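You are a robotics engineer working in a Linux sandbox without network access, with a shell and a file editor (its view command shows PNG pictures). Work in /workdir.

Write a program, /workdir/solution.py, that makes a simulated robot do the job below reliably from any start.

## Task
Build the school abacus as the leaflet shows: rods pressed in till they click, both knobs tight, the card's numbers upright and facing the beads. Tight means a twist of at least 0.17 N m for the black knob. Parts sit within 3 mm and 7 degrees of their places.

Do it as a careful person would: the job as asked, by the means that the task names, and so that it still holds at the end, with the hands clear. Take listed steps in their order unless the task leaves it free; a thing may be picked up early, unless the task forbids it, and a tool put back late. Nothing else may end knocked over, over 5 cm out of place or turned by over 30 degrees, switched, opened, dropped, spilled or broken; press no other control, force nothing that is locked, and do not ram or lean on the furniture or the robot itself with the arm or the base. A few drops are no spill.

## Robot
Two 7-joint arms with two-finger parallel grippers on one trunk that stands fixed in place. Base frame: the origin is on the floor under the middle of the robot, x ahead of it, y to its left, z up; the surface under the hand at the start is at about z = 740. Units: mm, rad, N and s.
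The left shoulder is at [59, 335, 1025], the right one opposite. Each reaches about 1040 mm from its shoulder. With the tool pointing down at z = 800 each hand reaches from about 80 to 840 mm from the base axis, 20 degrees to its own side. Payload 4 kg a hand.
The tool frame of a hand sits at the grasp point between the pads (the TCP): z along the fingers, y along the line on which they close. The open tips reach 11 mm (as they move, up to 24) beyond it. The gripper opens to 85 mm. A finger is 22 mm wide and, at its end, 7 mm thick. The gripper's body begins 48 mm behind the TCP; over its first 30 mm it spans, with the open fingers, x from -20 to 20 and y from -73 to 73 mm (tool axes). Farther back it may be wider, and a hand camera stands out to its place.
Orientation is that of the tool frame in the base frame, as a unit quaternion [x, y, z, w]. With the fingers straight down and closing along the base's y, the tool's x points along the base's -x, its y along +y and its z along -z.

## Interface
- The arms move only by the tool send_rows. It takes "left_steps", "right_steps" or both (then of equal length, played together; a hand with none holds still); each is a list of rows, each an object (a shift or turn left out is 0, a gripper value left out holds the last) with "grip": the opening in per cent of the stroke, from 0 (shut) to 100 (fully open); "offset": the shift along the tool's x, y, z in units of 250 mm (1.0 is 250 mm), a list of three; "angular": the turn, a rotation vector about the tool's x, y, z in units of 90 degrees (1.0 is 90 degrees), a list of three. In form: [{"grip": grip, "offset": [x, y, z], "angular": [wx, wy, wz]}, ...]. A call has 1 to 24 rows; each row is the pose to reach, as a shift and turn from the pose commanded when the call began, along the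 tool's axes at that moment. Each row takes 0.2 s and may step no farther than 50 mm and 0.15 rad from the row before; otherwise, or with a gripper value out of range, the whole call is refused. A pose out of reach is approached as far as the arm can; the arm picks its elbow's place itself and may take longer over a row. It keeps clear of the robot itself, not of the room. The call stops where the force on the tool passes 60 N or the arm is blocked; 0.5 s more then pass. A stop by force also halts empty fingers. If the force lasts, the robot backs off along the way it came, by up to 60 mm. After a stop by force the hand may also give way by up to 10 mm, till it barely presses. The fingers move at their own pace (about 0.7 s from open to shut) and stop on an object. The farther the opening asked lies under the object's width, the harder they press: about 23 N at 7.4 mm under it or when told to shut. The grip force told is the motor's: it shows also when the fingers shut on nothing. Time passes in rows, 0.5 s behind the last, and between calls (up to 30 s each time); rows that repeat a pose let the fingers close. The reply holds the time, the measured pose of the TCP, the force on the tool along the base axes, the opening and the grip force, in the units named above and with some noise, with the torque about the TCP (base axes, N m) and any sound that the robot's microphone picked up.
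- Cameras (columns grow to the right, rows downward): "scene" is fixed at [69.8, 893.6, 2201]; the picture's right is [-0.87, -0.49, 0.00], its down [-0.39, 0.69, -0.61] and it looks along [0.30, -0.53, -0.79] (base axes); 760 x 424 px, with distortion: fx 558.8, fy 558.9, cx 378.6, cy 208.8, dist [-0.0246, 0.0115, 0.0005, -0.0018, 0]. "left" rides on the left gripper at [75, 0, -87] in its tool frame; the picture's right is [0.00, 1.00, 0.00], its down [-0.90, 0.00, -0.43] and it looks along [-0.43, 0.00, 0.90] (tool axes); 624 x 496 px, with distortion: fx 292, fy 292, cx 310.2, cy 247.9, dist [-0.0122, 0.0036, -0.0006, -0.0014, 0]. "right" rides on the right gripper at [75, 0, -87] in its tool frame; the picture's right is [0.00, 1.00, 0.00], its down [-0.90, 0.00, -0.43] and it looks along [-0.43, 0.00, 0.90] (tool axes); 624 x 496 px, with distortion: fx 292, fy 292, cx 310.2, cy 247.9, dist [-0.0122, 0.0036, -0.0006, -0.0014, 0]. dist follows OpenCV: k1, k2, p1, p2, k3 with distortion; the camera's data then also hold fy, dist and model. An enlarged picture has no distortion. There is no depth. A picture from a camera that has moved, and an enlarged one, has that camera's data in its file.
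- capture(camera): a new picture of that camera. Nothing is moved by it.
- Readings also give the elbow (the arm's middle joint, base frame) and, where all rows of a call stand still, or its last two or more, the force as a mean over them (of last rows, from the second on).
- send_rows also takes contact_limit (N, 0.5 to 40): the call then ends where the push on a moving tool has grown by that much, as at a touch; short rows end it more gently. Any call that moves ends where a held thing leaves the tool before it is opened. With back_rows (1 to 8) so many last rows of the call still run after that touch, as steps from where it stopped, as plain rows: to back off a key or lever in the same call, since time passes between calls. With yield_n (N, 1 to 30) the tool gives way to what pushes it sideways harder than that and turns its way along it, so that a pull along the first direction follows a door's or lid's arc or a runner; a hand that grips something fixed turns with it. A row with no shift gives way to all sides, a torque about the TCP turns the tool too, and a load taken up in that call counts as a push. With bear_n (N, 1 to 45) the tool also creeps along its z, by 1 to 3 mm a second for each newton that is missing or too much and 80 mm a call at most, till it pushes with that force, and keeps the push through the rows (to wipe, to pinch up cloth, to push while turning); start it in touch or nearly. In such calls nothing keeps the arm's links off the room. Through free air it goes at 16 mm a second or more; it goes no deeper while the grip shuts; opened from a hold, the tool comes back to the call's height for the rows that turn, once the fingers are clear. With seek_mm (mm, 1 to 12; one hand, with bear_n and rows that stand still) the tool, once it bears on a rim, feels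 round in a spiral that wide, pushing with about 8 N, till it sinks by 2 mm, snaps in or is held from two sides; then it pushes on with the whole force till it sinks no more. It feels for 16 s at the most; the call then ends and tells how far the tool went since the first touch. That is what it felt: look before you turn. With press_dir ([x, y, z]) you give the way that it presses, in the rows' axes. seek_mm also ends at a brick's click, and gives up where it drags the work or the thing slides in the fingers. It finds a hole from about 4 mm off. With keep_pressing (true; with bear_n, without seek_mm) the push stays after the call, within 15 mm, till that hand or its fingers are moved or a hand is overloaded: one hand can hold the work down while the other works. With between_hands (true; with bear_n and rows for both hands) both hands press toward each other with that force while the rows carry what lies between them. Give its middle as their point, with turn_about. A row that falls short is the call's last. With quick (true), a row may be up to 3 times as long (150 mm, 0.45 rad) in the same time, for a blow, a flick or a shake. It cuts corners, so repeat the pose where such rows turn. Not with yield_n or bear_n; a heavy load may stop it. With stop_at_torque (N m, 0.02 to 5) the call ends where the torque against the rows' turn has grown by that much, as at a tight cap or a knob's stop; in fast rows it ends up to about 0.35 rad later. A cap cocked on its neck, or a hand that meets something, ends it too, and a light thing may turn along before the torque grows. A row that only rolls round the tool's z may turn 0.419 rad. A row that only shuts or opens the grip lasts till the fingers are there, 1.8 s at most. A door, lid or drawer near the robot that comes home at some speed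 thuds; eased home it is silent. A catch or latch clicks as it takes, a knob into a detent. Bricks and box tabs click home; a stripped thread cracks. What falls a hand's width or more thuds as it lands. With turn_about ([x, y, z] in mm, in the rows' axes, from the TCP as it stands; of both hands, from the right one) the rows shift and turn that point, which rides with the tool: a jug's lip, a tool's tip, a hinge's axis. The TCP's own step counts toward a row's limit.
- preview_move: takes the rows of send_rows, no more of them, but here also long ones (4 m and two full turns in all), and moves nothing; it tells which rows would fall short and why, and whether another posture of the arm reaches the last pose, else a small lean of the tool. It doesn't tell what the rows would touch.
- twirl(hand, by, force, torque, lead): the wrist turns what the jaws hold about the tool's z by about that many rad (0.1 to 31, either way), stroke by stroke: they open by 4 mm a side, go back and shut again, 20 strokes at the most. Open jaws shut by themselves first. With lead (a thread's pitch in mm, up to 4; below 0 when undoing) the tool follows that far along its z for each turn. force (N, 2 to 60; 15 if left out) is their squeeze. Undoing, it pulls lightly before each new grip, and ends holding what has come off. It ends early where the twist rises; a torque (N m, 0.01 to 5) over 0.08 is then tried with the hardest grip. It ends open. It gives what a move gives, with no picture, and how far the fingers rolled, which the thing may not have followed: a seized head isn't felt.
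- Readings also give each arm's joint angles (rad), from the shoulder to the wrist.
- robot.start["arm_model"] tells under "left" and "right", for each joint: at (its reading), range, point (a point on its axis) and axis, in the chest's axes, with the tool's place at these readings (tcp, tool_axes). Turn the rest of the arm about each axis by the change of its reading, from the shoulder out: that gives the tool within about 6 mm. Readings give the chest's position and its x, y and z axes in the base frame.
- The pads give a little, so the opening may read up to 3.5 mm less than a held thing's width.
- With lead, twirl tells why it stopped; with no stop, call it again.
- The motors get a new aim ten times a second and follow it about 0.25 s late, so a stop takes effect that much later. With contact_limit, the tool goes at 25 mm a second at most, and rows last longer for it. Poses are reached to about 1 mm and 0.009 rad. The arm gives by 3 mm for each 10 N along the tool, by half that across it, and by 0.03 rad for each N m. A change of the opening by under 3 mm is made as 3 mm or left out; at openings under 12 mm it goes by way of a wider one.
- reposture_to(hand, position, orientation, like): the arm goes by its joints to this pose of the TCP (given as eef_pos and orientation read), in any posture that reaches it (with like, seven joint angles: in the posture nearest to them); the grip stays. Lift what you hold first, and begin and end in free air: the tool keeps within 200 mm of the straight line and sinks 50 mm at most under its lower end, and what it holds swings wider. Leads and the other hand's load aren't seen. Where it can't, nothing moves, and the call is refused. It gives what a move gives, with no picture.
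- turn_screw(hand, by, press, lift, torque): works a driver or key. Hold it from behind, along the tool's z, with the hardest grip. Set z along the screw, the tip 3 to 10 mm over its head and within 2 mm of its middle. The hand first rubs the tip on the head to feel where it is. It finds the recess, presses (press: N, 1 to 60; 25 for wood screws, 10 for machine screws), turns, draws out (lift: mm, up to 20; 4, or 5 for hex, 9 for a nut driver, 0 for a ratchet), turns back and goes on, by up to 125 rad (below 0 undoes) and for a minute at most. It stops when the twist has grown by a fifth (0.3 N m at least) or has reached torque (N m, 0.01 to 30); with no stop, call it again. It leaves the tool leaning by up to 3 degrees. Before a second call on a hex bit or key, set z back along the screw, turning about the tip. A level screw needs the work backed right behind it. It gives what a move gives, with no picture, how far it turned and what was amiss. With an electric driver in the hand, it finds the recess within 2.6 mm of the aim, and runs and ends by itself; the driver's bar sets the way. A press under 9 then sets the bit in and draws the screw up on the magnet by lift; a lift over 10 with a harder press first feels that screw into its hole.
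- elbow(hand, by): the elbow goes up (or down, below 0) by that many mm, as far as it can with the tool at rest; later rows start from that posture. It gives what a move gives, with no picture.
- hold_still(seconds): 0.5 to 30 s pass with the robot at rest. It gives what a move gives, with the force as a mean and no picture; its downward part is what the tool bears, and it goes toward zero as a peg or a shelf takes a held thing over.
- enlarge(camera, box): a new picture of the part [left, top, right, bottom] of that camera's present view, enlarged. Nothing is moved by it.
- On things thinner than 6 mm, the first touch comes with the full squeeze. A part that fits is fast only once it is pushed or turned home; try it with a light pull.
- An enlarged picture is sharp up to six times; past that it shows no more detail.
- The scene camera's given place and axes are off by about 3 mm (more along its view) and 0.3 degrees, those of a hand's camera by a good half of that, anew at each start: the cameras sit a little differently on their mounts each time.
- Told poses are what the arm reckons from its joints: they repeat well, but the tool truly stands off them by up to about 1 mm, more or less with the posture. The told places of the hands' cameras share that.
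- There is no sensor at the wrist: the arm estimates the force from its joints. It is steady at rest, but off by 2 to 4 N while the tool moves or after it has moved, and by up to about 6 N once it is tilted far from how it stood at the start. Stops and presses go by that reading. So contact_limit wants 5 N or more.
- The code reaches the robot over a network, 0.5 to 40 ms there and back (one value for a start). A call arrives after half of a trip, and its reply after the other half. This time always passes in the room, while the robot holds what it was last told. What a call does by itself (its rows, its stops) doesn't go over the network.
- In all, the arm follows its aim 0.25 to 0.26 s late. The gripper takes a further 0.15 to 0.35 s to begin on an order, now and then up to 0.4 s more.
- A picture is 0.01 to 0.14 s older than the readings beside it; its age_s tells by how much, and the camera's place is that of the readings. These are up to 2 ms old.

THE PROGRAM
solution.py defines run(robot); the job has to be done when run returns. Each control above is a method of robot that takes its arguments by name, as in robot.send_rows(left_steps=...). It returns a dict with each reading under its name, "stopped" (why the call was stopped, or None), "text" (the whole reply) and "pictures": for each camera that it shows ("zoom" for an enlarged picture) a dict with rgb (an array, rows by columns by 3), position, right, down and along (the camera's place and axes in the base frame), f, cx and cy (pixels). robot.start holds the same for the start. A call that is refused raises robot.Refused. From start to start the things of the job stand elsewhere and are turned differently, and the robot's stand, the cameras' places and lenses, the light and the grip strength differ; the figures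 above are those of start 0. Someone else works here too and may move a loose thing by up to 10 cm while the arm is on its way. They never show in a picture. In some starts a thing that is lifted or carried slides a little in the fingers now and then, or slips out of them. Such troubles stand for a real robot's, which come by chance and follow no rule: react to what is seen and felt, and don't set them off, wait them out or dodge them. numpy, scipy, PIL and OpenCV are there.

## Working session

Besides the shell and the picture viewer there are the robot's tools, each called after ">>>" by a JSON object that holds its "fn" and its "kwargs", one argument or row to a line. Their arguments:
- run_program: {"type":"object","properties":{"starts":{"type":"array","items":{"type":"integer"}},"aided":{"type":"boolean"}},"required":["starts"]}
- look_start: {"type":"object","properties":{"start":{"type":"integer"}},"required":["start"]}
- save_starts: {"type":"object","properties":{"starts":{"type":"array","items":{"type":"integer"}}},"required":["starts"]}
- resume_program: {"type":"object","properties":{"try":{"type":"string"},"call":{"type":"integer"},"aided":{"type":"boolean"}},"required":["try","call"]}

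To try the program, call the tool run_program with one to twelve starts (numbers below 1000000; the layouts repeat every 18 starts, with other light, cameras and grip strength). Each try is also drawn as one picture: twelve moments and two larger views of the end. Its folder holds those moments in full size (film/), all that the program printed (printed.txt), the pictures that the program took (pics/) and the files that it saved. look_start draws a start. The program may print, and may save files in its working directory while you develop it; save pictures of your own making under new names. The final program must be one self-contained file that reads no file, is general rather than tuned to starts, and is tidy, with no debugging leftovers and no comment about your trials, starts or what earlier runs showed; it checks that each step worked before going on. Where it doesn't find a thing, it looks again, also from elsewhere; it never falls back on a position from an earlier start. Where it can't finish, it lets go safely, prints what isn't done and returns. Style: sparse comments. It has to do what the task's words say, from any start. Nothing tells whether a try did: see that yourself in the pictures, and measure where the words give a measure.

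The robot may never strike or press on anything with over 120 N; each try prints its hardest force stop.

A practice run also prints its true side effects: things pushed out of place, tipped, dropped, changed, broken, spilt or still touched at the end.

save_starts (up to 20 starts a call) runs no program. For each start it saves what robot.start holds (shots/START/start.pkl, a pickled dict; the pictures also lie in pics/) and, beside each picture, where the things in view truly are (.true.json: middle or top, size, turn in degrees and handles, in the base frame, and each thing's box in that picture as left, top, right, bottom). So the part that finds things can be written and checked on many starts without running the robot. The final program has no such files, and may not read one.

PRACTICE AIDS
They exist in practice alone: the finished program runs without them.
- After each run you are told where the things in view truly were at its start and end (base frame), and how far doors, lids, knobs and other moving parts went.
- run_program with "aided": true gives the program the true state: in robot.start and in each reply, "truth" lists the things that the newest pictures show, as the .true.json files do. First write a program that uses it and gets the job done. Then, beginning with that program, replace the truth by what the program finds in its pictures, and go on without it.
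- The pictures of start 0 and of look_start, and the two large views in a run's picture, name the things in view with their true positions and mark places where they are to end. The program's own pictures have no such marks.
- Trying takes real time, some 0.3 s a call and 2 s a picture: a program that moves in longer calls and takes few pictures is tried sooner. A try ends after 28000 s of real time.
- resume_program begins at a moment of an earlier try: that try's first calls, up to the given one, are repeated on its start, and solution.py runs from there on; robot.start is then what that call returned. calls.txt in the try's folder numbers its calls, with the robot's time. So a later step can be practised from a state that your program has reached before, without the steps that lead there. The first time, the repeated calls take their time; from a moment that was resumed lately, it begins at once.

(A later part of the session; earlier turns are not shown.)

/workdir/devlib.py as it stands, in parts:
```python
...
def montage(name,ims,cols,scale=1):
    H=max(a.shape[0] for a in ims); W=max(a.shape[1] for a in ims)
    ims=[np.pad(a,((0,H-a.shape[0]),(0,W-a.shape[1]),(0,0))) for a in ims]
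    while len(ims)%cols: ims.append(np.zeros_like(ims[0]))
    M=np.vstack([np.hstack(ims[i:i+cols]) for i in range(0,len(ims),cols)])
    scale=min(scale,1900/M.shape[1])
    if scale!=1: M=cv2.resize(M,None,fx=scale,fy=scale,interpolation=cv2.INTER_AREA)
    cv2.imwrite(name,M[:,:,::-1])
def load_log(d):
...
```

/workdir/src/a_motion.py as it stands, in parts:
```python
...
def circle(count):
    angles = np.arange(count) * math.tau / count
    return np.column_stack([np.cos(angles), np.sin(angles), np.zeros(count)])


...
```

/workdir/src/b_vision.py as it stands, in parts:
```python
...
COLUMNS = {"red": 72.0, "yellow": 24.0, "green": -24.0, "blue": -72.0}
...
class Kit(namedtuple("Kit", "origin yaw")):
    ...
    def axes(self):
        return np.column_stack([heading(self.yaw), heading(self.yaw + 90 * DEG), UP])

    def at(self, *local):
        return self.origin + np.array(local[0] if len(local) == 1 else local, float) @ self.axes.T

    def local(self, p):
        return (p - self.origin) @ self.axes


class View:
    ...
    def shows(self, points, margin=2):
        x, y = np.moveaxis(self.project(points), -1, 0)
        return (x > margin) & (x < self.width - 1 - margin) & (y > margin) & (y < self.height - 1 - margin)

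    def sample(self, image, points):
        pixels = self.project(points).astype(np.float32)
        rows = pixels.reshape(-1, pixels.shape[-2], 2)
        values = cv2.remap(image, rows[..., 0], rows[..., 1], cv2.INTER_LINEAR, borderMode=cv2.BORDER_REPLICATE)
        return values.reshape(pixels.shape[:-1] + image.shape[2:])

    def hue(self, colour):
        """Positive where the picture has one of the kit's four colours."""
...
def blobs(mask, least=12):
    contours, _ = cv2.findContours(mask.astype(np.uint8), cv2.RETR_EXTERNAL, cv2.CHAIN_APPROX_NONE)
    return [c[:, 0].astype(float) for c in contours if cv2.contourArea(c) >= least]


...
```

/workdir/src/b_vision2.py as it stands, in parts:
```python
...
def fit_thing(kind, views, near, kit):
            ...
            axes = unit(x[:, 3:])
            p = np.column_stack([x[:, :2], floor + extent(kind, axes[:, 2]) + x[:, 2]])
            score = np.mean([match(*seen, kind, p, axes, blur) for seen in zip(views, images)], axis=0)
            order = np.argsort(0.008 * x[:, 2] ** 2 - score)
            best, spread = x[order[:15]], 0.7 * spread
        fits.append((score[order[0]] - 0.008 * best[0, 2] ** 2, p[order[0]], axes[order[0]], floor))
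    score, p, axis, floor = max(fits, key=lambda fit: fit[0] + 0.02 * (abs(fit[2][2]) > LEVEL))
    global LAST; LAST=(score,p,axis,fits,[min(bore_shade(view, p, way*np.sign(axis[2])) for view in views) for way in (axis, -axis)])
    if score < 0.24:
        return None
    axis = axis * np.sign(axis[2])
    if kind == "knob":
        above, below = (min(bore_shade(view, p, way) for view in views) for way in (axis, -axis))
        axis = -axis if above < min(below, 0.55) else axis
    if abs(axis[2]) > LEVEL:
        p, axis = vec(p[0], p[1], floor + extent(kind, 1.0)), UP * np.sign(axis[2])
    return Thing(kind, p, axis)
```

```bash
cd /workdir && sed -i 's/if score < 0.24:/if score < 0.2:/' src/b_vision2.py && cat > src/b_vision3.py <<'E'


def ring_marks(radius, count=24):
    """Points of a level outline about the origin, and their outward normals."""
    return radius * circle(count), circle(count)


def box_marks(deep, wide, count=8):
    shares = np.linspace(-0.75, 0.75, count)
    points = [(side * deep / 2, s * wide / 2, 0) for side in (-1, 1) for s in shares]
    points += [(s * deep / 2, side * wide / 2, 0) for side in (-1, 1) for s in shares]
    return np.array(points), np.repeat([(-1.0, 0, 0), (1, 0, 0), (0, -1, 0), (0, 1, 0)], count, axis=0)


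def settle(view, image, place, marks, span):
    """Shift a level outline by up to span till the image rises most across it; its middle and the median rise."""
    points, normals = (part @ place.axes.T for part in marks)
    middle, step = place.origin, max(span / 6, 0.3)
    grid = np.array([(a, b, 0) for a in range(-6, 7) for b in range(-6, 7)], float)
    while step > 0.03:
        guesses = middle + step * grid
        reach = max(0.45, step) * normals
        rise = (view.sample(image, guesses[:, None] + points + reach)
                - view.sample(image, guesses[:, None] + points - reach))
        best = np.tanh(2 * rise).mean(axis=1).argmax()
        middle, step = guesses[best], step / 3
    whole = view.shows(middle + points, 3).all()
    return middle, float(np.percentile(rise[best], 25)) if whole else 0.0
E
cat > t_cal.py <<'E'
from devlib import *
for d in sorted(glob.glob('runs/015*')):
    log=load_log(d)
    for side in ('right','left'):
      for e in log:
        if e['tag']=='cal' and e['side']==side:
            v=e['view']; kit=e['kit']; sh=np.log(v.grey+0.15)
            H=[settle(v,sh,Kit(kit.at(0,y,0),kit.yaw),ring_marks(3.4),3) for y in COLUMNS.values()]
            Lb=[settle(v,-np.clip(v.hue(c),-.25,.25),Kit(kit.at(-23,y,0),kit.yaw),box_marks(12,26),3) for c,y in COLUMNS.items()]
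            f=lambda R,u:' '.join('(%.1f %.1f|%.2f)'%(*(kit.local(p)-(u,y,0))[:2],q) for (p,q),y in zip(R,COLUMNS.values()))
            if d[-2:] in ('29','32'): print(d[-2:],side[0],f(H,0),'  L',f(Lb,-23))
v=e['view']
for r in (3.1,3.25,3.4,3.55,3.7): print(r,np.mean([settle(v,sh,Kit(kit.at(0,y,0),kit.yaw),ring_marks(r),3)[1] for y in COLUMNS.values()]))
for a,b in ((12,26),(11.5,26),(12.5,26),(13,26),(12,25.5),(12,26.5)): print(a,b,np.mean([settle(v,-np.clip(v.hue(c),-.25,.25),Kit(kit.at(-23,y,0),kit.yaw),box_marks(a,b),3)[1] for c,y in COLUMNS.items()]))
E
python3 t_cal.py
```

```text
29 r (-0.3 -0.2|0.59) (-0.3 -0.1|0.57) (-0.3 0.1|0.64) (-0.3 0.2|0.63)   L (-0.1 -0.0|0.44) (-0.1 -0.0|0.36) (-0.0 0.1|0.45) (-0.1 0.1|0.46)
29 r (-0.2 -0.4|0.57) (-0.2 -0.2|0.57) (-0.2 -0.1|0.51) (-0.1 0.1|0.47)   L (-0.2 -0.1|0.34) (-0.1 -0.1|0.26) (-0.1 -0.0|0.40) (-0.1 0.1|0.43)
29 r (-0.1 -0.1|0.00) (0.0 0.0|0.63) (-0.1 0.1|0.73) (0.1 0.1|0.73)   L (0.1 0.0|0.42) (0.1 -0.1|0.30) (0.1 -0.1|0.39) (0.1 -0.2|0.38)
29 r (0.0 -0.4|0.00) (0.0 -0.2|0.59) (-0.1 -0.1|0.52) (-0.2 0.1|0.00)   L (0.2 0.1|0.37) (0.1 0.1|0.32) (-0.0 0.1|0.47) (-0.1 -0.1|0.49)
29 l (-0.1 -0.1|0.58) (-0.1 -0.1|0.59) (-0.1 -0.2|0.67) (-0.1 -0.2|0.69)   L (0.1 0.1|0.37) (0.1 -0.1|0.30) (0.1 -0.2|0.46) (0.1 -0.4|0.48)
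29 l (-0.0 0.3|0.51) (-0.0 0.3|0.63) (-0.0 0.2|0.76) (-0.0 0.2|0.74)   L (-0.1 0.3|0.33) (-0.0 0.2|0.24) (0.1 0.1|0.36) (0.1 0.0|0.40)
29 l (-0.1 -0.8|0.64) (-0.1 -0.5|0.65) (-0.1 -0.2|0.53) (-0.2 0.2|0.59)   L (0.1 -0.3|0.32) (0.1 -0.3|0.29) (0.1 -0.1|0.44) (0.1 0.1|0.47)
29 l (-0.2 -0.4|0.00) (-0.1 0.1|0.55) (-0.1 0.4|0.78) (-0.1 0.6|0.79)   L (0.0 -0.2|0.43) (-0.0 -0.0|0.33) (0.1 0.1|0.39) (0.1 0.2|0.41)
32 r (0.2 -0.2|0.60) (0.2 -0.1|0.59) (0.2 0.1|0.56) (0.2 0.2|0.70)   L (0.3 0.1|0.43) (0.4 0.0|0.34) (0.4 0.0|0.45) (0.4 0.1|0.46)
32 r (-0.3 -0.4|0.54) (-0.3 -0.2|0.53) (-0.3 -0.1|0.50) (-0.3 0.2|0.56)   L (-0.1 -0.1|0.34) (-0.2 -0.1|0.25) (-0.2 0.1|0.38) (-0.2 0.2|0.42)
32 r (-0.3 0.1|0.58) (-0.3 0.1|0.64) (-0.3 0.3|0.72) (-0.3 0.4|0.75)   L (-0.1 0.2|0.41) (-0.1 0.2|0.29) (-0.1 0.2|0.41) (-0.2 0.2|0.43)
32 r (-0.1 -0.4|0.55) (-0.1 -0.4|0.50) (0.0 -0.4|0.56) (-0.1 -0.3|0.80)   L (0.0 -0.2|0.39) (0.1 -0.2|0.32) (0.1 -0.3|0.48) (0.1 -0.4|0.49)
32 l (-0.3 -0.1|0.59) (-0.3 -0.0|0.62) (-0.3 0.1|0.73) (-0.4 0.3|0.72)   L (-0.1 0.2|0.35) (-0.1 0.1|0.28) (-0.1 0.1|0.45) (-0.2 0.1|0.47)
32 l (0.1 -0.2|0.63) (0.1 -0.1|0.65) (0.0 -0.0|0.79) (-0.1 0.1|0.86)   L (0.0 -0.1|0.33) (0.0 -0.1|0.25) (0.0 -0.2|0.37) (-0.1 -0.2|0.39)
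32 l (0.0 -0.3|0.59) (0.1 -0.2|0.57) (0.2 0.0|0.53) (0.1 0.4|0.78)   L (0.1 0.2|0.37) (0.1 0.1|0.32) (0.2 0.1|0.47) (0.3 0.2|0.49)
32 l (-0.1 -0.4|0.52) (-0.1 -0.2|0.60) (-0.2 -0.0|0.79) (-0.2 0.3|0.90)   L (0.0 -0.2|0.42) (0.0 -0.2|0.31) (-0.1 -0.2|0.39) (-0.1 -0.1|0.38)
3.1 0.0
3.25 0.0
3.4 0.0
3.55 0.0
3.7 0.0
12 26 0.0
11.5 26 0.0
12.5 26 0.0
13 26 0.0
12 25.5 0.0
12 26.5 0.0
```

```bash
cd /workdir && cat > t_hold.py <<'E'
from devlib import *
for d in sorted(glob.glob('runs/015*')):
    log=load_log(d); s=int(d[-2:])
    for e in log:
        v=e['view']; kit=e['kit']
        if e['tag']=='holder':
            wood=-np.clip((v.rgb[...,0]-v.rgb[...,2])/(v.rgb[...,0]+0.1),0,0.3)*2
            R=[(a,b,)+settle(v,wood,Kit(kit.at(-87.5,-270,4),kit.yaw),box_marks(a,b,14),4) for a,b in ((30,170),(30,169),(29,170),(31,170),(30,171))]
            print(s,'holder',[(a,b,kit.local(p)[:2].round(1).tolist(),round(q,2)) for a,b,p,q in R])
        if e['tag']=='rail':
            sh=np.log(v.grey+0.15)
            H=[settle(v,sh,Kit(kit.at(-92,y,-4),kit.yaw),ring_marks(4.1),4) for y in (-118,-72,-24,24,72,118)]
            print(s,'rail',[(kit.local(p)[:2].round(1).tolist(),round(q,2)) for p,q in H])
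    e=[e for e in log if e['tag']=='card'][0]; v=e['view']; kit=e['kit']
    G=kit.at(np.stack(np.meshgrid([0],np.arange(-160,-380,-.5),np.arange(112,60,-.5),indexing='ij'),-1)[0].transpose(1,0,2)); G=G+ (88.5+(kit.local(G)[...,2:]+22)*0.07)*kit.axes[:,0]
    if s==29: ims=[]
    ims.append(np.clip(v.sample(v.rgb,G)*200,0,255).astype(np.uint8))
    out=[]
    for c in COLUMNS:
        m=v.sample(v.hue(c),G)>0
        b=max(blobs(m,50),key=len,default=None)
        if b is not None: out.append((c,(-160-.5*b[:,0].min(),-160-.5*b[:,0].max(),112-.5*b[:,1].min(),112-.5*b[:,1].max())))
    print(s,[(c,np.array(x).tolist()) for c,x in out])
montage('tmp/a.png',ims,4)
E
python3 t_hold.py
```

```text
29 holder [(30, 170, [-86.9, -269.5], 0.22), (30, 169, [-86.9, -269.3], 0.18), (29, 170, [-86.1, -269.5], 0.0), (31, 170, [-87.0, -269.4], 0.33), (30, 171, [-86.9, -269.8], 0.17)]
29 holder [(30, 170, [-86.2, -270.7], 0.24), (30, 169, [-86.2, -271.0], 0.26), (29, 170, [-85.4, -270.7], 0.0), (31, 170, [-86.2, -270.8], 0.34), (30, 171, [-86.2, -270.1], 0.19)]
29 rail [([-91.9, -118.1], 0.61), ([-91.9, -72.1], 0.53), ([-91.7, -24.3], 0.43), ([-91.8, 23.6], 0.44), ([-91.8, 71.6], 0.52), ([-91.8, 117.5], 0.5)]
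29 [('red', [-171.5, -213.5, 88.0, 67.0]), ('yellow', [-223.0, -264.5, 87.5, 67.5]), ('green', [-274.0, -316.0, 88.0, 66.5]), ('blue', [-325.0, -367.0, 88.0, 66.0])]
31 holder [(30, 170, [-86.8, -269.2], 0.2), (30, 169, [-86.8, -269.0], 0.18), (29, 170, [-87.8, -269.2], 0.0), (31, 170, [-86.8, -269.2], 0.32), (30, 171, [-86.8, -269.4], 0.17)]
31 holder [(30, 170, [-86.2, -271.0], 0.23), (30, 169, [-86.1, -271.2], 0.24), (29, 170, [-85.3, -271.0], 0.0), (31, 170, [-86.2, -271.0], 0.29), (30, 171, [-86.2, -270.3], 0.16)]
31 rail [([-92.1, -118.0], 0.54), ([-92.1, -72.1], 0.49), ([-92.1, -24.3], 0.49), ([-92.1, 23.6], 0.43), ([-92.1, 71.5], 0.44), ([-92.1, 117.3], 0.47)]
31 [('red', [-173.5, -215.0, 89.5, 68.5]), ('yellow', [-224.5, -265.0, 89.0, 69.0]), ('green', [-274.5, -316.5, 89.5, 68.0]), ('blue', [-325.5, -367.0, 89.5, 67.5])]
32 holder [(30, 170, [-86.0, -270.0], 0.24), (30, 169, [-86.0, -269.8], 0.22), (29, 170, [-87.1, -270.0], 0.0), (31, 170, [-86.1, -270.0], 0.34), (30, 171, [-85.9, -270.4], 0.13)]
32 holder [(30, 170, [-85.9, -271.9], 0.24), (30, 169, [-85.9, -272.1], 0.25), (29, 170, [-86.8, -271.9], 0.0), (31, 170, [-85.9, -271.8], 0.33), (30, 171, [-85.9, -271.3], 0.16)]
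32 rail [([-92.1, -117.5], 0.64), ([-92.1, -71.6], 0.59), ([-92.2, -23.8], 0.42), ([-92.4, 24.2], 0.45), ([-92.4, 72.2], 0.47), ([-92.4, 118.3], 0.53)]
32 [('red', [-174.0, -215.0, 91.0, 71.0]), ('yellow', [-224.5, -265.5, 90.5, 71.5]), ('green', [-275.0, -316.5, 91.5, 70.0]), ('blue', [-325.0, -366.5, 91.5, 70.0])]
34 holder [(30, 170, [-85.8, -269.6], 0.19), (30, 169, [-85.8, -269.4], 0.18), (29, 170, [-85.0, -269.6], 0.0), (31, 170, [-86.0, -269.6], 0.32), (30, 171, [-85.8, -269.9], 0.14)]
34 holder [(30, 170, [-86.0, -270.4], 0.0), (30, 169, [-86.0, -270.4], 0.0), (29, 170, [-86.5, -270.5], 0.0), (31, 170, [-85.5, -270.5], 0.03), (30, 171, [-86.0, -270.2], 0.0)]
34 rail [([-91.0, -117.6], 0.58), ([-91.0, -71.6], 0.53), ([-91.1, -23.7], 0.51), ([-91.2, 24.4], 0.43), ([-91.3, 72.4], 0.47), ([-91.3, 118.7], 0.5)]
34 [('red', [-172.5, -213.0, 91.5, 71.5]), ('yellow', [-223.0, -263.5, 91.0, 72.0]), ('green', [-273.0, -314.0, 92.0, 70.5]), ('blue', [-323.0, -364.5, 92.0, 70.5])]
```

View /workdir/tmp/a.png

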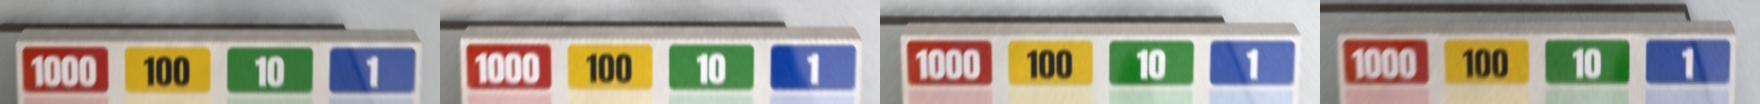

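```bash
cd /workdir && wc -l src/*.py *.py && cat src/a_motion.py
```

```text
  180 src/a_motion.py
  206 src/b_vision.py
  105 src/b_vision2.py
   28 src/b_vision3.py
   60 src/c_room.py
  124 src/d_bench.py
   54 dev.py
   14 dev2.py
   35 devlib.py
   44 exp.py
   24 geo.py
   13 mont.py
  620 solution.py
   14 t_cal.py
   19 t_fit.py
   24 t_hold.py
   16 t_knob.py
   18 t_ov.py
 1598 total
import math
from collections import namedtuple
from functools import lru_cache
from itertools import product

import cv2
import numpy as np
from scipy.optimize import least_squares
from scipy.spatial.transform import Rotation

UP = np.array([0.0, 0.0, 1.0])
DEG = math.pi / 180

# Robot
WRIST_BACK, REACH = 309.5, 712.0
STROKE = 85.0
CLEAR_OF_FINGERS = 0.12

# yaw: the bearing of the camera's side of the tool; lean > 0 tips the fingers toward that side.
Pose = namedtuple("Pose", "p yaw lean")


class Trouble(Exception):
    """A step did not come off."""


def vec(*values):
    return np.array(values, float)


def unit(v):
    return v / np.linalg.norm(v, axis=-1, keepdims=True)


def wrap(angle):
    return (angle + math.pi) % math.tau - math.pi


def heading(yaw):
    return vec(math.cos(yaw), math.sin(yaw), 0)


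def circle(count):
    angles = np.arange(count) * math.tau / count
    return np.column_stack([np.cos(angles), np.sin(angles), np.zeros(count)])


def tool_axes(yaw, lean):
    ahead = heading(yaw)
    x = math.cos(lean) * ahead + math.sin(lean) * UP
    z = math.sin(lean) * ahead - math.cos(lean) * UP
    return np.column_stack([x, np.cross(z, x), z])


def shifted(pose, shift):
    return pose._replace(p=pose.p + shift)


def between(first, last, step, turn):
    angle = math.hypot(last.yaw - first.yaw, last.lean - first.lean)
    count = max(1, math.ceil(max(np.linalg.norm(last.p - first.p) / step, angle / turn)))
    return [Pose(*(a + (b - a) * k / count for a, b in zip(first, last))) for k in range(count + 1)]


def tip_reach(gap):
    return float(np.interp(gap, [0, 20, 28, 35, 45, 60, 85], [24, 24, 23.6, 22.8, 21.5, 18.6, 11]))


class Arm:
    """One arm; it keeps track of the commanded pose, from which all rows count."""

    def __init__(self, robot, side):
        self.robot, self.side = robot, side
        self.sign = 1 if side == "left" else -1
        chest = np.array(robot.start["chest position"])
        self.shoulder = chest + robot.start["arm_model"][side]["point"][1]
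        self.heard = ""
        self.read(robot.start)
        self.resync()
        picture = robot.start["pictures"][side]
        self.white = white_of(picture)
        self.eye_turn, self.eye_shift = np.eye(3), np.zeros(3)
        self.lens = View(picture, self.white)
        self.eye_at, self.eye_axes = (self.lens.eye - self.p) @ self.axes, self.lens.axes @ self.axes

    def read(self, reply):
        self.reply = reply
        self.p = np.array(reply[self.side + "_eef_pos"], float)
        self.axes = Rotation.from_quat(reply[self.side + "_orientation"]).as_matrix()
        self.force = np.array(reply[self.side + "_contact_force"], float)
        self.gap = reply[self.side + "_finger_gap"]
        self.squeeze = reply[self.side + "_grasp_force"]
        self.heard += "".join(s for s in reply["text"].splitlines() if s.startswith("heard"))
        return reply

    def resync(self):
        y, z = self.axes[:, 1], self.axes[:, 2]
        yaw = math.atan2(y[0], -y[1])
        # The last joint tells which way round the wrist is wound.
        wound = self.bearing(self.p) - self.sign * self.reply[self.side + "_joint angles"][6]
        self.aim = Pose(self.p.copy(), wound + wrap(yaw - wound), math.atan2(z @ heading(yaw), -z[2]))
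        self.aim_axes = self.axes.copy()
        self.samples = 1

    def bearing(self, p):
        return math.atan2(p[1] - self.shoulder[1], p[0] - self.shoulder[0])

    def strain(self, pose, slack=False):
        """How awkward a pose is for the arm; infinite where it is out of reach."""
        fingers = tool_axes(pose.yaw, pose.lean)[:, 2]
        bearing = self.bearing(pose.p)
        stretch = np.linalg.norm(pose.p - WRIST_BACK * fingers - self.shoulder)
        inward = -self.sign * (pose.yaw - bearing) / DEG
        outward = fingers @ heading(bearing)
        folded = np.interp(stretch, [450, 600, REACH], [0.75, 0.55, 0.25])
        if not (250 < stretch < REACH + 8 * slack and -125 - 10 * slack < inward < 178 + 15 * slack
                and outward > -folded - 0.08 * slack):
            return math.inf
        return max(0, stretch - 670) / 30 + max(0, abs(inward - 20) - 90) / 40 + 3 * max(0, -outward - 0.15)

    def pixels(self, points, pose):
        """Where the points would lie in the picture from a pose, and whether they would all show."""
        sights = ((np.atleast_2d(points) - pose.p) @ tool_axes(pose.yaw, pose.lean) - self.eye_at) @ self.eye_axes.T
        flat = sights[:, :2] / np.maximum(sights[:, 2:], 1.0)
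        shown = (np.abs(flat[:, 0]) < 0.95) & (flat[:, 1] > -0.75) & (flat[:, 1] < CLEAR_OF_FINGERS)
        return flat * self.lens.f + self.lens.K[:2, 2], bool(shown.all())

    def look(self, points=None):
        """A picture from the hand, enlarged to the points."""
        if points is None:
            picture = self.robot.capture(camera=self.side)["pictures"][self.side]
        else:
            pixels, _ = self.pixels(points, self.aim)
            size = vec(self.lens.width, self.lens.height)
            low, high = pixels.min(axis=0), pixels.max(axis=0)
            half = size * np.clip(((high - low) / size).max(), 1 / 6, 1) / 2
            middle = np.clip((low + high) / 2, half, size - half)
            box = [int(round(x)) for x in (*(middle - half), *(middle + half))]
            picture = self.robot.enlarge(camera=self.side, box=box)["pictures"]["zoom"]
        return View(picture, self.white, self.eye_turn, self.eye_shift)

    def row(self, pose, gap=None):
        turn = Rotation.from_matrix(self.aim_axes.T @ tool_axes(pose.yaw, pose.lean)).as_rotvec()
        row = {"offset": (self.aim_axes.T @ (pose.p - self.aim.p) / 250).tolist(),
               "angular": (turn / (90 * DEG)).tolist()}
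        if gap is not None:
            row["grip"] = float(np.clip(100 * gap / STROKE, 0, 100))
        return row

    def move(self, *goals, pace=40.0, gap=None, dwell=0, **options):
        """Go through the goals on straight lines; False if the arm was stopped or fell short."""
        path, last = [], self.aim
        for goal in goals:
            path += between(last, goal, pace, 0.125)[1:]
            if goal is not goals[-1]:
                path.append(goal)
            last = goal
        path += [last] * dwell
        while path:
            part, path, begin = path[:24], path[24:], self.aim
            rows = [self.row(pose, gap) for pose in part]
            reply = self.read(self.robot.send_rows(**{self.side + "_steps": rows}, **options))
            if reply["stopped"] or "out of reach" in reply["text"] or "bear_n" in options:
                self.resync()
                return False
            self.aim, self.aim_axes = part[-1], tool_axes(part[-1].yaw, part[-1].lean)
            if np.linalg.norm(self.force) < 5 and np.linalg.norm(self.aim.p - begin.p) > 3:
                self.trim()
        return True

    def trim(self):
        """In free air the measured pose scatters round the commanded one."""
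        self.samples = 1 if np.linalg.norm(self.p - self.aim.p) > 2.5 else min(self.samples + 1, 8)
        turn = Rotation.from_matrix(self.axes @ self.aim_axes.T).as_rotvec()
        self.aim = shifted(self.aim, (self.p - self.aim.p) / self.samples)
        self.aim_axes = Rotation.from_rotvec(turn / self.samples).as_matrix() @ self.aim_axes

    def grip(self, gap):
        rows = [{"grip": float(np.clip(100 * gap / STROKE, 0, 100))}]
        self.read(self.robot.send_rows(**{self.side + "_steps": rows}))
```

```bash
cd /workdir && cat src/b_vision.py
```

```text
# The kit, in its own frame: origin in the middle of the row of holes on the base's top,
# u toward the card's slot, v toward the red rod, w up.
BASE_TOP = 774.0
TRAY_W, TABLE_W = -22.0, -34.0
COLUMNS = {"red": 72.0, "yellow": 24.0, "green": -24.0, "blue": -72.0}
BEADS = {"red": 3, "yellow": 2, "green": 4, "blue": 2}
TRAY = (-132, 148), (-380, 380)
POSTS, POST_W, STUD_W, ROD_W = (-118.0, 118.0), 71.0, 91.0, 78.0
HOLDER_U, HOLDER_V = -87.5, (-340.6, -294.0, -247.3, -200.7)
PEGS = [(u, v) for u in (-95, -25, 45, 115) for v in (205, 268, 331)] + [(-13, -228), (-13, -306)]
LABEL_U, LABEL_AREA = -23.0, 310.0
TINT = {"red": 0.1, "yellow": 0.14, "green": 0.08, "blue": 0.08}
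HUE_LEVEL = {"red": 0.46, "yellow": 0.56, "green": 0.2, "blue": 0.2}


# A round part: radius and height of its corners and their rounding; radius and height of a ring on its face.
Shape = namedtuple("Shape", "corners rounding ring width")
KNOB = Shape(((12.3, 5.2), (9.0, 9.0)), 0.0, (9.0, 8.7), 25.0)
BEAD = Shape(((9.3, 2.5),), 4.5, (5.3, 6.9), 28.0)
LEVEL = math.cos(13 * DEG)

# axis: the way that its top faces; None until it has been seen from close by.
Thing = namedtuple("Thing", "kind p axis")


class Kit(namedtuple("Kit", "origin yaw")):
    @property
    def axes(self):
        return np.column_stack([heading(self.yaw), heading(self.yaw + 90 * DEG), UP])

    def at(self, *local):
        return self.origin + np.array(local[0] if len(local) == 1 else local, float) @ self.axes.T

    def local(self, p):
        return (p - self.origin) @ self.axes


class View:
    """A picture with its camera's geometry; white is the colour that the table has in this camera."""

    def __init__(self, picture, white, turn=np.eye(3), shift=np.zeros(3)):
        self.picture = picture
        told = np.array([picture["right"], picture["down"], picture["along"]], float)
        self.told = Rotation.from_matrix(told).as_matrix()
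        self.axes = turn @ self.told
        self.eye = np.array(picture["position"]) + shift @ self.told
        self.f = picture["f"]
        self.K = np.array([[self.f, 0, picture["cx"]], [0, picture.get("fy", self.f), picture["cy"]], [0, 0, 1]])
        self.dist = np.array(picture.get("dist", np.zeros(5)), float)
        self.rgb = cv2.GaussianBlur((picture["rgb"] / white).astype(np.float32), (0, 0), 0.8)
        self.grey = self.rgb.mean(axis=2)
        self.height, self.width = self.grey.shape

    def project(self, points):
        points = np.asarray(points, float)
        c = (points - self.eye) @ self.axes.T
        x, y = np.moveaxis(c[..., :2] / np.maximum(c[..., 2:], 1.0), -1, 0)
        k1, k2, p1, p2, k3 = self.dist
        r2 = np.minimum(x * x + y * y, 3.0)
        scale = 1 + r2 * (k1 + r2 * (k2 + r2 * k3))
        x, y = (x * scale + 2 * p1 * x * y + p2 * (r2 + 2 * x * x),
                y * scale + p1 * (r2 + 2 * y * y) + 2 * p2 * x * y)
        return np.stack([self.K[0, 0] * x + self.K[0, 2], self.K[1, 1] * y + self.K[1, 2]], axis=-1)

    def sights(self, pixels):
        flat = cv2.undistortPoints(np.asarray(pixels, float).reshape(-1, 1, 2), self.K, self.dist)[:, 0]
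        return unit(np.column_stack([flat, np.ones(len(flat))])).reshape(np.shape(pixels)[:-1] + (3,))

    def rays(self, pixels):
        return self.sights(pixels) @ self.axes

    def on_level(self, pixels, z):
        rays = self.rays(pixels)
        return self.eye + rays * (z - self.eye[2]) / np.minimum(rays[..., 2:], -0.02)

    def shows(self, points, margin=2):
        x, y = np.moveaxis(self.project(points), -1, 0)
        return (x > margin) & (x < self.width - 1 - margin) & (y > margin) & (y < self.height - 1 - margin)

    def sample(self, image, points):
        pixels = self.project(points).astype(np.float32)
        rows = pixels.reshape(-1, pixels.shape[-2], 2)
        values = cv2.remap(image, rows[..., 0], rows[..., 1], cv2.INTER_LINEAR, borderMode=cv2.BORDER_REPLICATE)
        return values.reshape(pixels.shape[:-1] + image.shape[2:])

    def hue(self, colour):
        """Positive where the picture has one of the kit's four colours."""
        r, g, b = np.moveaxis(self.rgb, 2, 0)
        if colour == "red":
            share = (r - np.maximum(g, b)) / (r + 0.04)
        elif colour == "yellow":
            share = np.minimum((np.minimum(r, g) - b) / (g + 0.04), 0.56 + 2 * (g - 0.62 * r) / (r + 0.04))
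            share = np.minimum(share, 0.56 + 2 * (r - 0.9 * g) / (g + 0.04))
        elif colour == "green":
            share = (g - np.maximum(r, b)) / (g + 0.06)
        else:
            share = (b - np.maximum(r, g)) / (b + 0.06)
        return share - HUE_LEVEL[colour]


def white_of(picture):
    """The colour of the table: the brighter part of what lies in front of the hand."""
    rgb = cv2.blur(picture["rgb"], (5, 5))[:285:3, ::3].reshape(-1, 3).astype(float) + 1
    cast = np.median(rgb / rgb.mean(axis=1, keepdims=True), axis=0)
    level = (rgb / cast).min(axis=1)
    bright = level > np.percentile(level, 85)
    return np.median(rgb[bright], axis=0)


def disc(radius):
    return cv2.getStructuringElement(cv2.MORPH_ELLIPSE, (2 * radius + 1,) * 2)


def blobs(mask, least=12):
    contours, _ = cv2.findContours(mask.astype(np.uint8), cv2.RETR_EXTERNAL, cv2.CHAIN_APPROX_NONE)
    return [c[:, 0].astype(float) for c in contours if cv2.contourArea(c) >= least]


def patches(view, colour, z):
    """Middle, area and convexity of each patch of that colour, as if it lay on the level z."""
    found = []
    for contour in blobs(view.hue(colour) > 0):
        if contour.min() < 1 or (contour.max(axis=0) > vec(view.width, view.height) - 2).any():
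            continue
        middle = contour.mean(axis=0)
        outline = view.on_level(contour + 0.5 * unit(contour - middle + 1e-6), z)[:, :2].astype(np.float32)
        m = cv2.moments(outline)
        if m["m00"] > 1:
            hull = cv2.contourArea(cv2.convexHull(outline))
            found.append((vec(m["m10"] / m["m00"], m["m01"] / m["m00"], z), m["m00"], m["m00"] / hull))
    return found


def find_kit(view):
    """The kit's rough place, from the four colour labels on the base."""
    seen = {c: [p for p, area, _ in patches(view, c, BASE_TOP) if 0.4 < area / LABEL_AREA < 1.5] for c in COLUMNS}
    best, best_error = None, 12.0
    for first, last in (("red", "blue"), ("red", "green"), ("yellow", "blue")):
        for a in seen[first]:
            for b in seen[last]:
                yaw = math.atan2(b[0] - a[0], a[1] - b[1])
                kit = Kit(np.zeros(3), yaw)
                kit = Kit((a + b) / 2 - kit.at(LABEL_U, (COLUMNS[first] + COLUMNS[last]) / 2, 0), yaw)
                error = sum(min([8.0] + [np.linalg.norm(p - kit.at(LABEL_U, v, 0)) for p in seen[c]])
                            for c, v in COLUMNS.items())
                if error < best_error and abs(yaw) < 60 * DEG:
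                    best, best_error = kit, error
    return best


def label_sights(view, kit, within=9.0):
    """For each label that shows whole: its place in the kit, and its direction in the camera's axes."""
    found = []
    for colour, v in COLUMNS.items():
        for p, area, convex in patches(view, colour, kit.origin[2]):
            if np.linalg.norm(p - kit.at(LABEL_U, v, 0)) < within and abs(area / LABEL_AREA - 1) < 0.2 \
                    and convex > 0.9:
                found.append((vec(LABEL_U, v, 0), unit(view.axes @ (p - view.eye))))
    return found


def fit_eye(views, kit):
    """How the camera truly sits on its mount, from views of the labels from several sides."""
    sights = [label_sights(view, kit, 9.0) for view in views]
    if sum(len(s) >= 2 for s in sights) < 3:
        return None

    def misfit(x):
        turn = Rotation.from_rotvec(x[:3]).as_matrix()
        place = Kit(kit.origin + x[6:9], kit.yaw + x[9])
        errors = [x[:3] / (0.15 * DEG), x[3:6] / 1.5, x[8:9] / 1.5, x[10:] / 0.2]
        for k, view in enumerate(views):
            eye = view.picture["position"] + x[3:6] @ view.told + x[10 + 3 * k:13 + 3 * k]
            errors += [np.cross(turn @ view.told @ (place.at(label) - eye), sight) / 0.08 for label, sight in sights[k]]
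        return np.concatenate(errors)

    x = least_squares(misfit, np.zeros(10 + 3 * len(views)), loss="soft_l1", f_scale=2.0, x_scale="jac").x
    return Rotation.from_rotvec(x[:3]).as_matrix(), x[3:6], Kit(kit.origin + x[6:9], kit.yaw + x[9])


def spot_things(view, kit):
    """Kind and rough middle of each bead and knob in a wide picture."""
    grid = kit.at(np.stack(np.meshgrid(np.arange(-240, 260, 2), np.arange(-640, 640, 2), [TRAY_W + 2],
                                       indexing="ij"), axis=-1)[:, :, 0])
    sights = (grid - view.eye) @ view.axes.T
    shown = view.shows(grid) & (sights[..., 1] < CLEAR_OF_FINGERS * sights[..., 2])
    u, v, _ = np.moveaxis(kit.local(grid), -1, 0)
    shown &= (np.abs(u - 8) > 45) | (np.abs(v) > 138)
    bright = np.where(shown, view.sample(view.rgb.max(axis=2), grid), 0).astype(np.float32)
    near, far = (cv2.morphologyEx(bright, cv2.MORPH_CLOSE, disc(radius)) for radius in (3, 11))
    masks = {colour: view.sample(view.hue(colour), grid) > 0 for colour in COLUMNS}
    masks["knob"] = (near < 0.58 * far) & (near < 0.5) & (view.sample(np.ptp(view.rgb, axis=2), grid) < 0.06)
    whole = cv2.erode(shown.astype(np.uint8), disc(6))
    found = []
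    for kind, mask in masks.items():
        mask = cv2.morphologyEx((mask & shown).astype(np.uint8), cv2.MORPH_CLOSE, disc(3))
        depth = 2 * cv2.distanceTransform(mask, cv2.DIST_L2, 5)
        smooth = cv2.GaussianBlur(depth, (0, 0), 1.5)
        while smooth.max() > 5:
            cell = np.unravel_index(smooth.argmax(), smooth.shape)
            if depth[cell] < 21 and whole[cell]:
                found.append(Thing(kind, grid[cell], None))
            cv2.circle(smooth, (int(cell[1]), int(cell[0])), 10, 0, -1)
    return found
```

```bash
cd /workdir && cat src/b_vision2.py src/b_vision3.py
```

```text
def shape_of(kind):
    return KNOB if kind == "knob" else BEAD


def extent(kind, along):
    """How far a part reaches from its middle in a direction; along is that direction's share along its axis."""
    shape, along = shape_of(kind), np.minimum(np.abs(along), 1.0)
    return np.max([r * np.sqrt(1 - along ** 2) + h * along for r, h in shape.corners], axis=0) + shape.rounding


def square_to(direction):
    return np.linalg.svd(direction[None])[2][1:]


def nearest_blob(view, kind, near):
    """Where the line of sight to the part that shows nearest to a point meets that point's level."""
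    plane = square_to(near - view.eye)
    steps = np.arange(-40, 40, 0.5)
    grid = near + steps[:, None, None] * plane[0] + steps[:, None] * plane[1]
    if kind == "knob":
        grey = view.sample(view.grey, grid)
        mask = (grey < 0.6 * np.percentile(grey, 60)) & (view.sample(np.ptp(view.rgb, axis=2), grid) < 0.09)
    else:
        mask = view.sample(view.hue(kind), grid) > 0
    cover = cv2.filter2D((mask & view.shows(grid)).astype(np.float32), -1, disc(26) / disc(26).sum())
    cell = np.unravel_index((cover - np.linalg.norm(grid - near, axis=2) / 120).argmax(), cover.shape)
    return view.on_level(view.project(grid[cell]), near[2]) if cover[cell] > 0.3 else None


def edge_images(view, kind):
    """One image that rises across the part's outline, and one that shows the ring on its face."""
    shade = np.log(view.grey + 0.15)
    if kind == "knob":
        return shade, shade
    # A bead's glossy rim mirrors the table and keeps only a faint tint.
    tint = cv2.blur(view.hue(kind), (3, 3)) + HUE_LEVEL[kind]
    return -0.5 * np.clip(tint / (2 * TINT[kind]), 0, 1), shade


def match(view, images, kind, p, axis, blur):
    """For each guess of a part's middle and axis: how well its outline and its ring lie on edges."""
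    shape = shape_of(kind)
    plane = square_to(p.mean(axis=0) - view.eye)
    normal = circle(32)[:, :2] @ plane
    along = axis @ normal.T
    across = unit(normal - along[..., None] * axis[:, None] + 1e-9)
    corners = np.array(shape.corners)
    corner = corners[(np.stack([np.sqrt(np.abs(1 - along ** 2)), np.abs(along)], axis=-1) @ corners.T).argmax(axis=-1)]
    rim = (p[:, None] + corner[..., :1] * across + shape.rounding * normal
           + corner[..., 1:] * np.sign(along)[..., None] * axis[:, None])
    rise = view.sample(images[0], rim + blur * normal) - view.sample(images[0], rim - blur * normal)
    radius, height = shape.ring
    face = p + height * np.sign((axis * (view.eye - p)).sum(axis=1, keepdims=True)) * axis
    first = unit(np.cross(axis, plane[0] + 0.01 * plane[1]))
    spokes = circle(24)[:, :2] @ np.stack([first, np.cross(axis, first)], axis=1)
    outer, inner = (view.sample(images[1], face[:, None] + (radius + way) * spokes) for way in (blur, -blur))
    return np.clip(rise, -0.2, 0.5).mean(axis=1) + RW[kind=="knob"]*np.minimum(np.abs(outer - inner), 0.25).mean(axis=1)
RW=[0.6,1.0]


def bore_shade(view, p, axis):
    """How dark a knob's face is in the middle against the ring round it; 1 if the face is turned away."""
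    if axis @ unit(view.eye - p) < 0.3:
        return 1.0
    plane = square_to(axis)
    face = p + 9 * axis + np.concatenate([[[0, 0]], 1.2 * circle(6)[:, :2]])[:, None] @ plane
    middle = view.sample(view.grey, face + 1.2 * circle(12)[:, :2] @ plane).mean(axis=1)
    ring = np.median(view.sample(view.grey, face + 6 * circle(24)[:, :2] @ plane), axis=1)
    return float(((middle + 0.01) / (ring + 0.01)).min())


def fit_thing(kind, views, near, kit):
    """A bead or knob at rest near a point, from views of several sides; None unless its shape fits."""
    middles = [nearest_blob(view, kind, near) for view in views]
    if any(middle is None for middle in middles):
        return None
    begin = np.mean(middles, axis=0)
    u, v, _ = kit.local(begin)
    outside = max(TRAY[0][0] - u, u - TRAY[0][1], abs(v) - TRAY[1][1])
    floors = [kit.origin[2] + w for w, likely in ((TRAY_W, outside < 6), (TABLE_W, outside > -6)) if likely]
    images = [edge_images(view, kind) for view in views]
    rng, fits = np.random.default_rng(0), []
    for floor, axis in product(floors, [UP, UP, *unit(circle(6) + UP), *circle(8)[:4]]):
        best, spread = np.tile(np.concatenate([begin[:2], [0], axis]), (15, 1)), vec(2.5, 2.5, 0.6, 0.25, 0.25, 0.25)
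        for blur in (2.0, 1.5, 1.1, 0.8, 0.6, 0.5, 0.5, 0.5):
            x = np.concatenate([best, best.repeat(9, axis=0) + spread * rng.standard_normal((135, 6))])
            axes = unit(x[:, 3:])
            p = np.column_stack([x[:, :2], floor + extent(kind, axes[:, 2]) + x[:, 2]])
            score = np.mean([match(*seen, kind, p, axes, blur) for seen in zip(views, images)], axis=0)
            order = np.argsort(0.008 * x[:, 2] ** 2 - score)
            best, spread = x[order[:15]], 0.7 * spread
        fits.append((score[order[0]] - 0.008 * best[0, 2] ** 2, p[order[0]], axes[order[0]], floor))
    score, p, axis, floor = max(fits, key=lambda fit: fit[0] + 0.02 * (abs(fit[2][2]) > LEVEL))
    global LAST; LAST=(score,p,axis,fits,[min(bore_shade(view, p, way*np.sign(axis[2])) for view in views) for way in (axis, -axis)])
    if score < 0.2:
        return None
    axis = axis * np.sign(axis[2])
    if kind == "knob":
        above, below = (min(bore_shade(view, p, way) for view in views) for way in (axis, -axis))
        axis = -axis if above < min(below, 0.55) else axis
    if abs(axis[2]) > LEVEL:
        p, axis = vec(p[0], p[1], floor + extent(kind, 1.0)), UP * np.sign(axis[2])
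    return Thing(kind, p, axis)


def ring_marks(radius, count=24):
    """Points of a level outline about the origin, and their outward normals."""
    return radius * circle(count), circle(count)


def box_marks(deep, wide, count=8):
    shares = np.linspace(-0.75, 0.75, count)
    points = [(side * deep / 2, s * wide / 2, 0) for side in (-1, 1) for s in shares]
    points += [(s * deep / 2, side * wide / 2, 0) for side in (-1, 1) for s in shares]
    return np.array(points), np.repeat([(-1.0, 0, 0), (1, 0, 0), (0, -1, 0), (0, 1, 0)], count, axis=0)


def settle(view, image, place, marks, span):
    """Shift a level outline by up to span till the image rises most across it; its middle and the median rise."""
    points, normals = (part @ place.axes.T for part in marks)
    middle, step = place.origin, max(span / 6, 0.3)
    grid = np.array([(a, b, 0) for a in range(-6, 7) for b in range(-6, 7)], float)
    while step > 0.03:
        guesses = middle + step * grid
        reach = max(0.45, step) * normals
        rise = (view.sample(image, guesses[:, None] + points + reach)
                - view.sample(image, guesses[:, None] + points - reach))
        best = np.tanh(2 * rise).mean(axis=1).argmax()
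        middle, step = guesses[best], step / 3
    whole = view.shows(middle + points, 3).all()
    return middle, float(np.percentile(rise[best], 25)) if whole else 0.0
```

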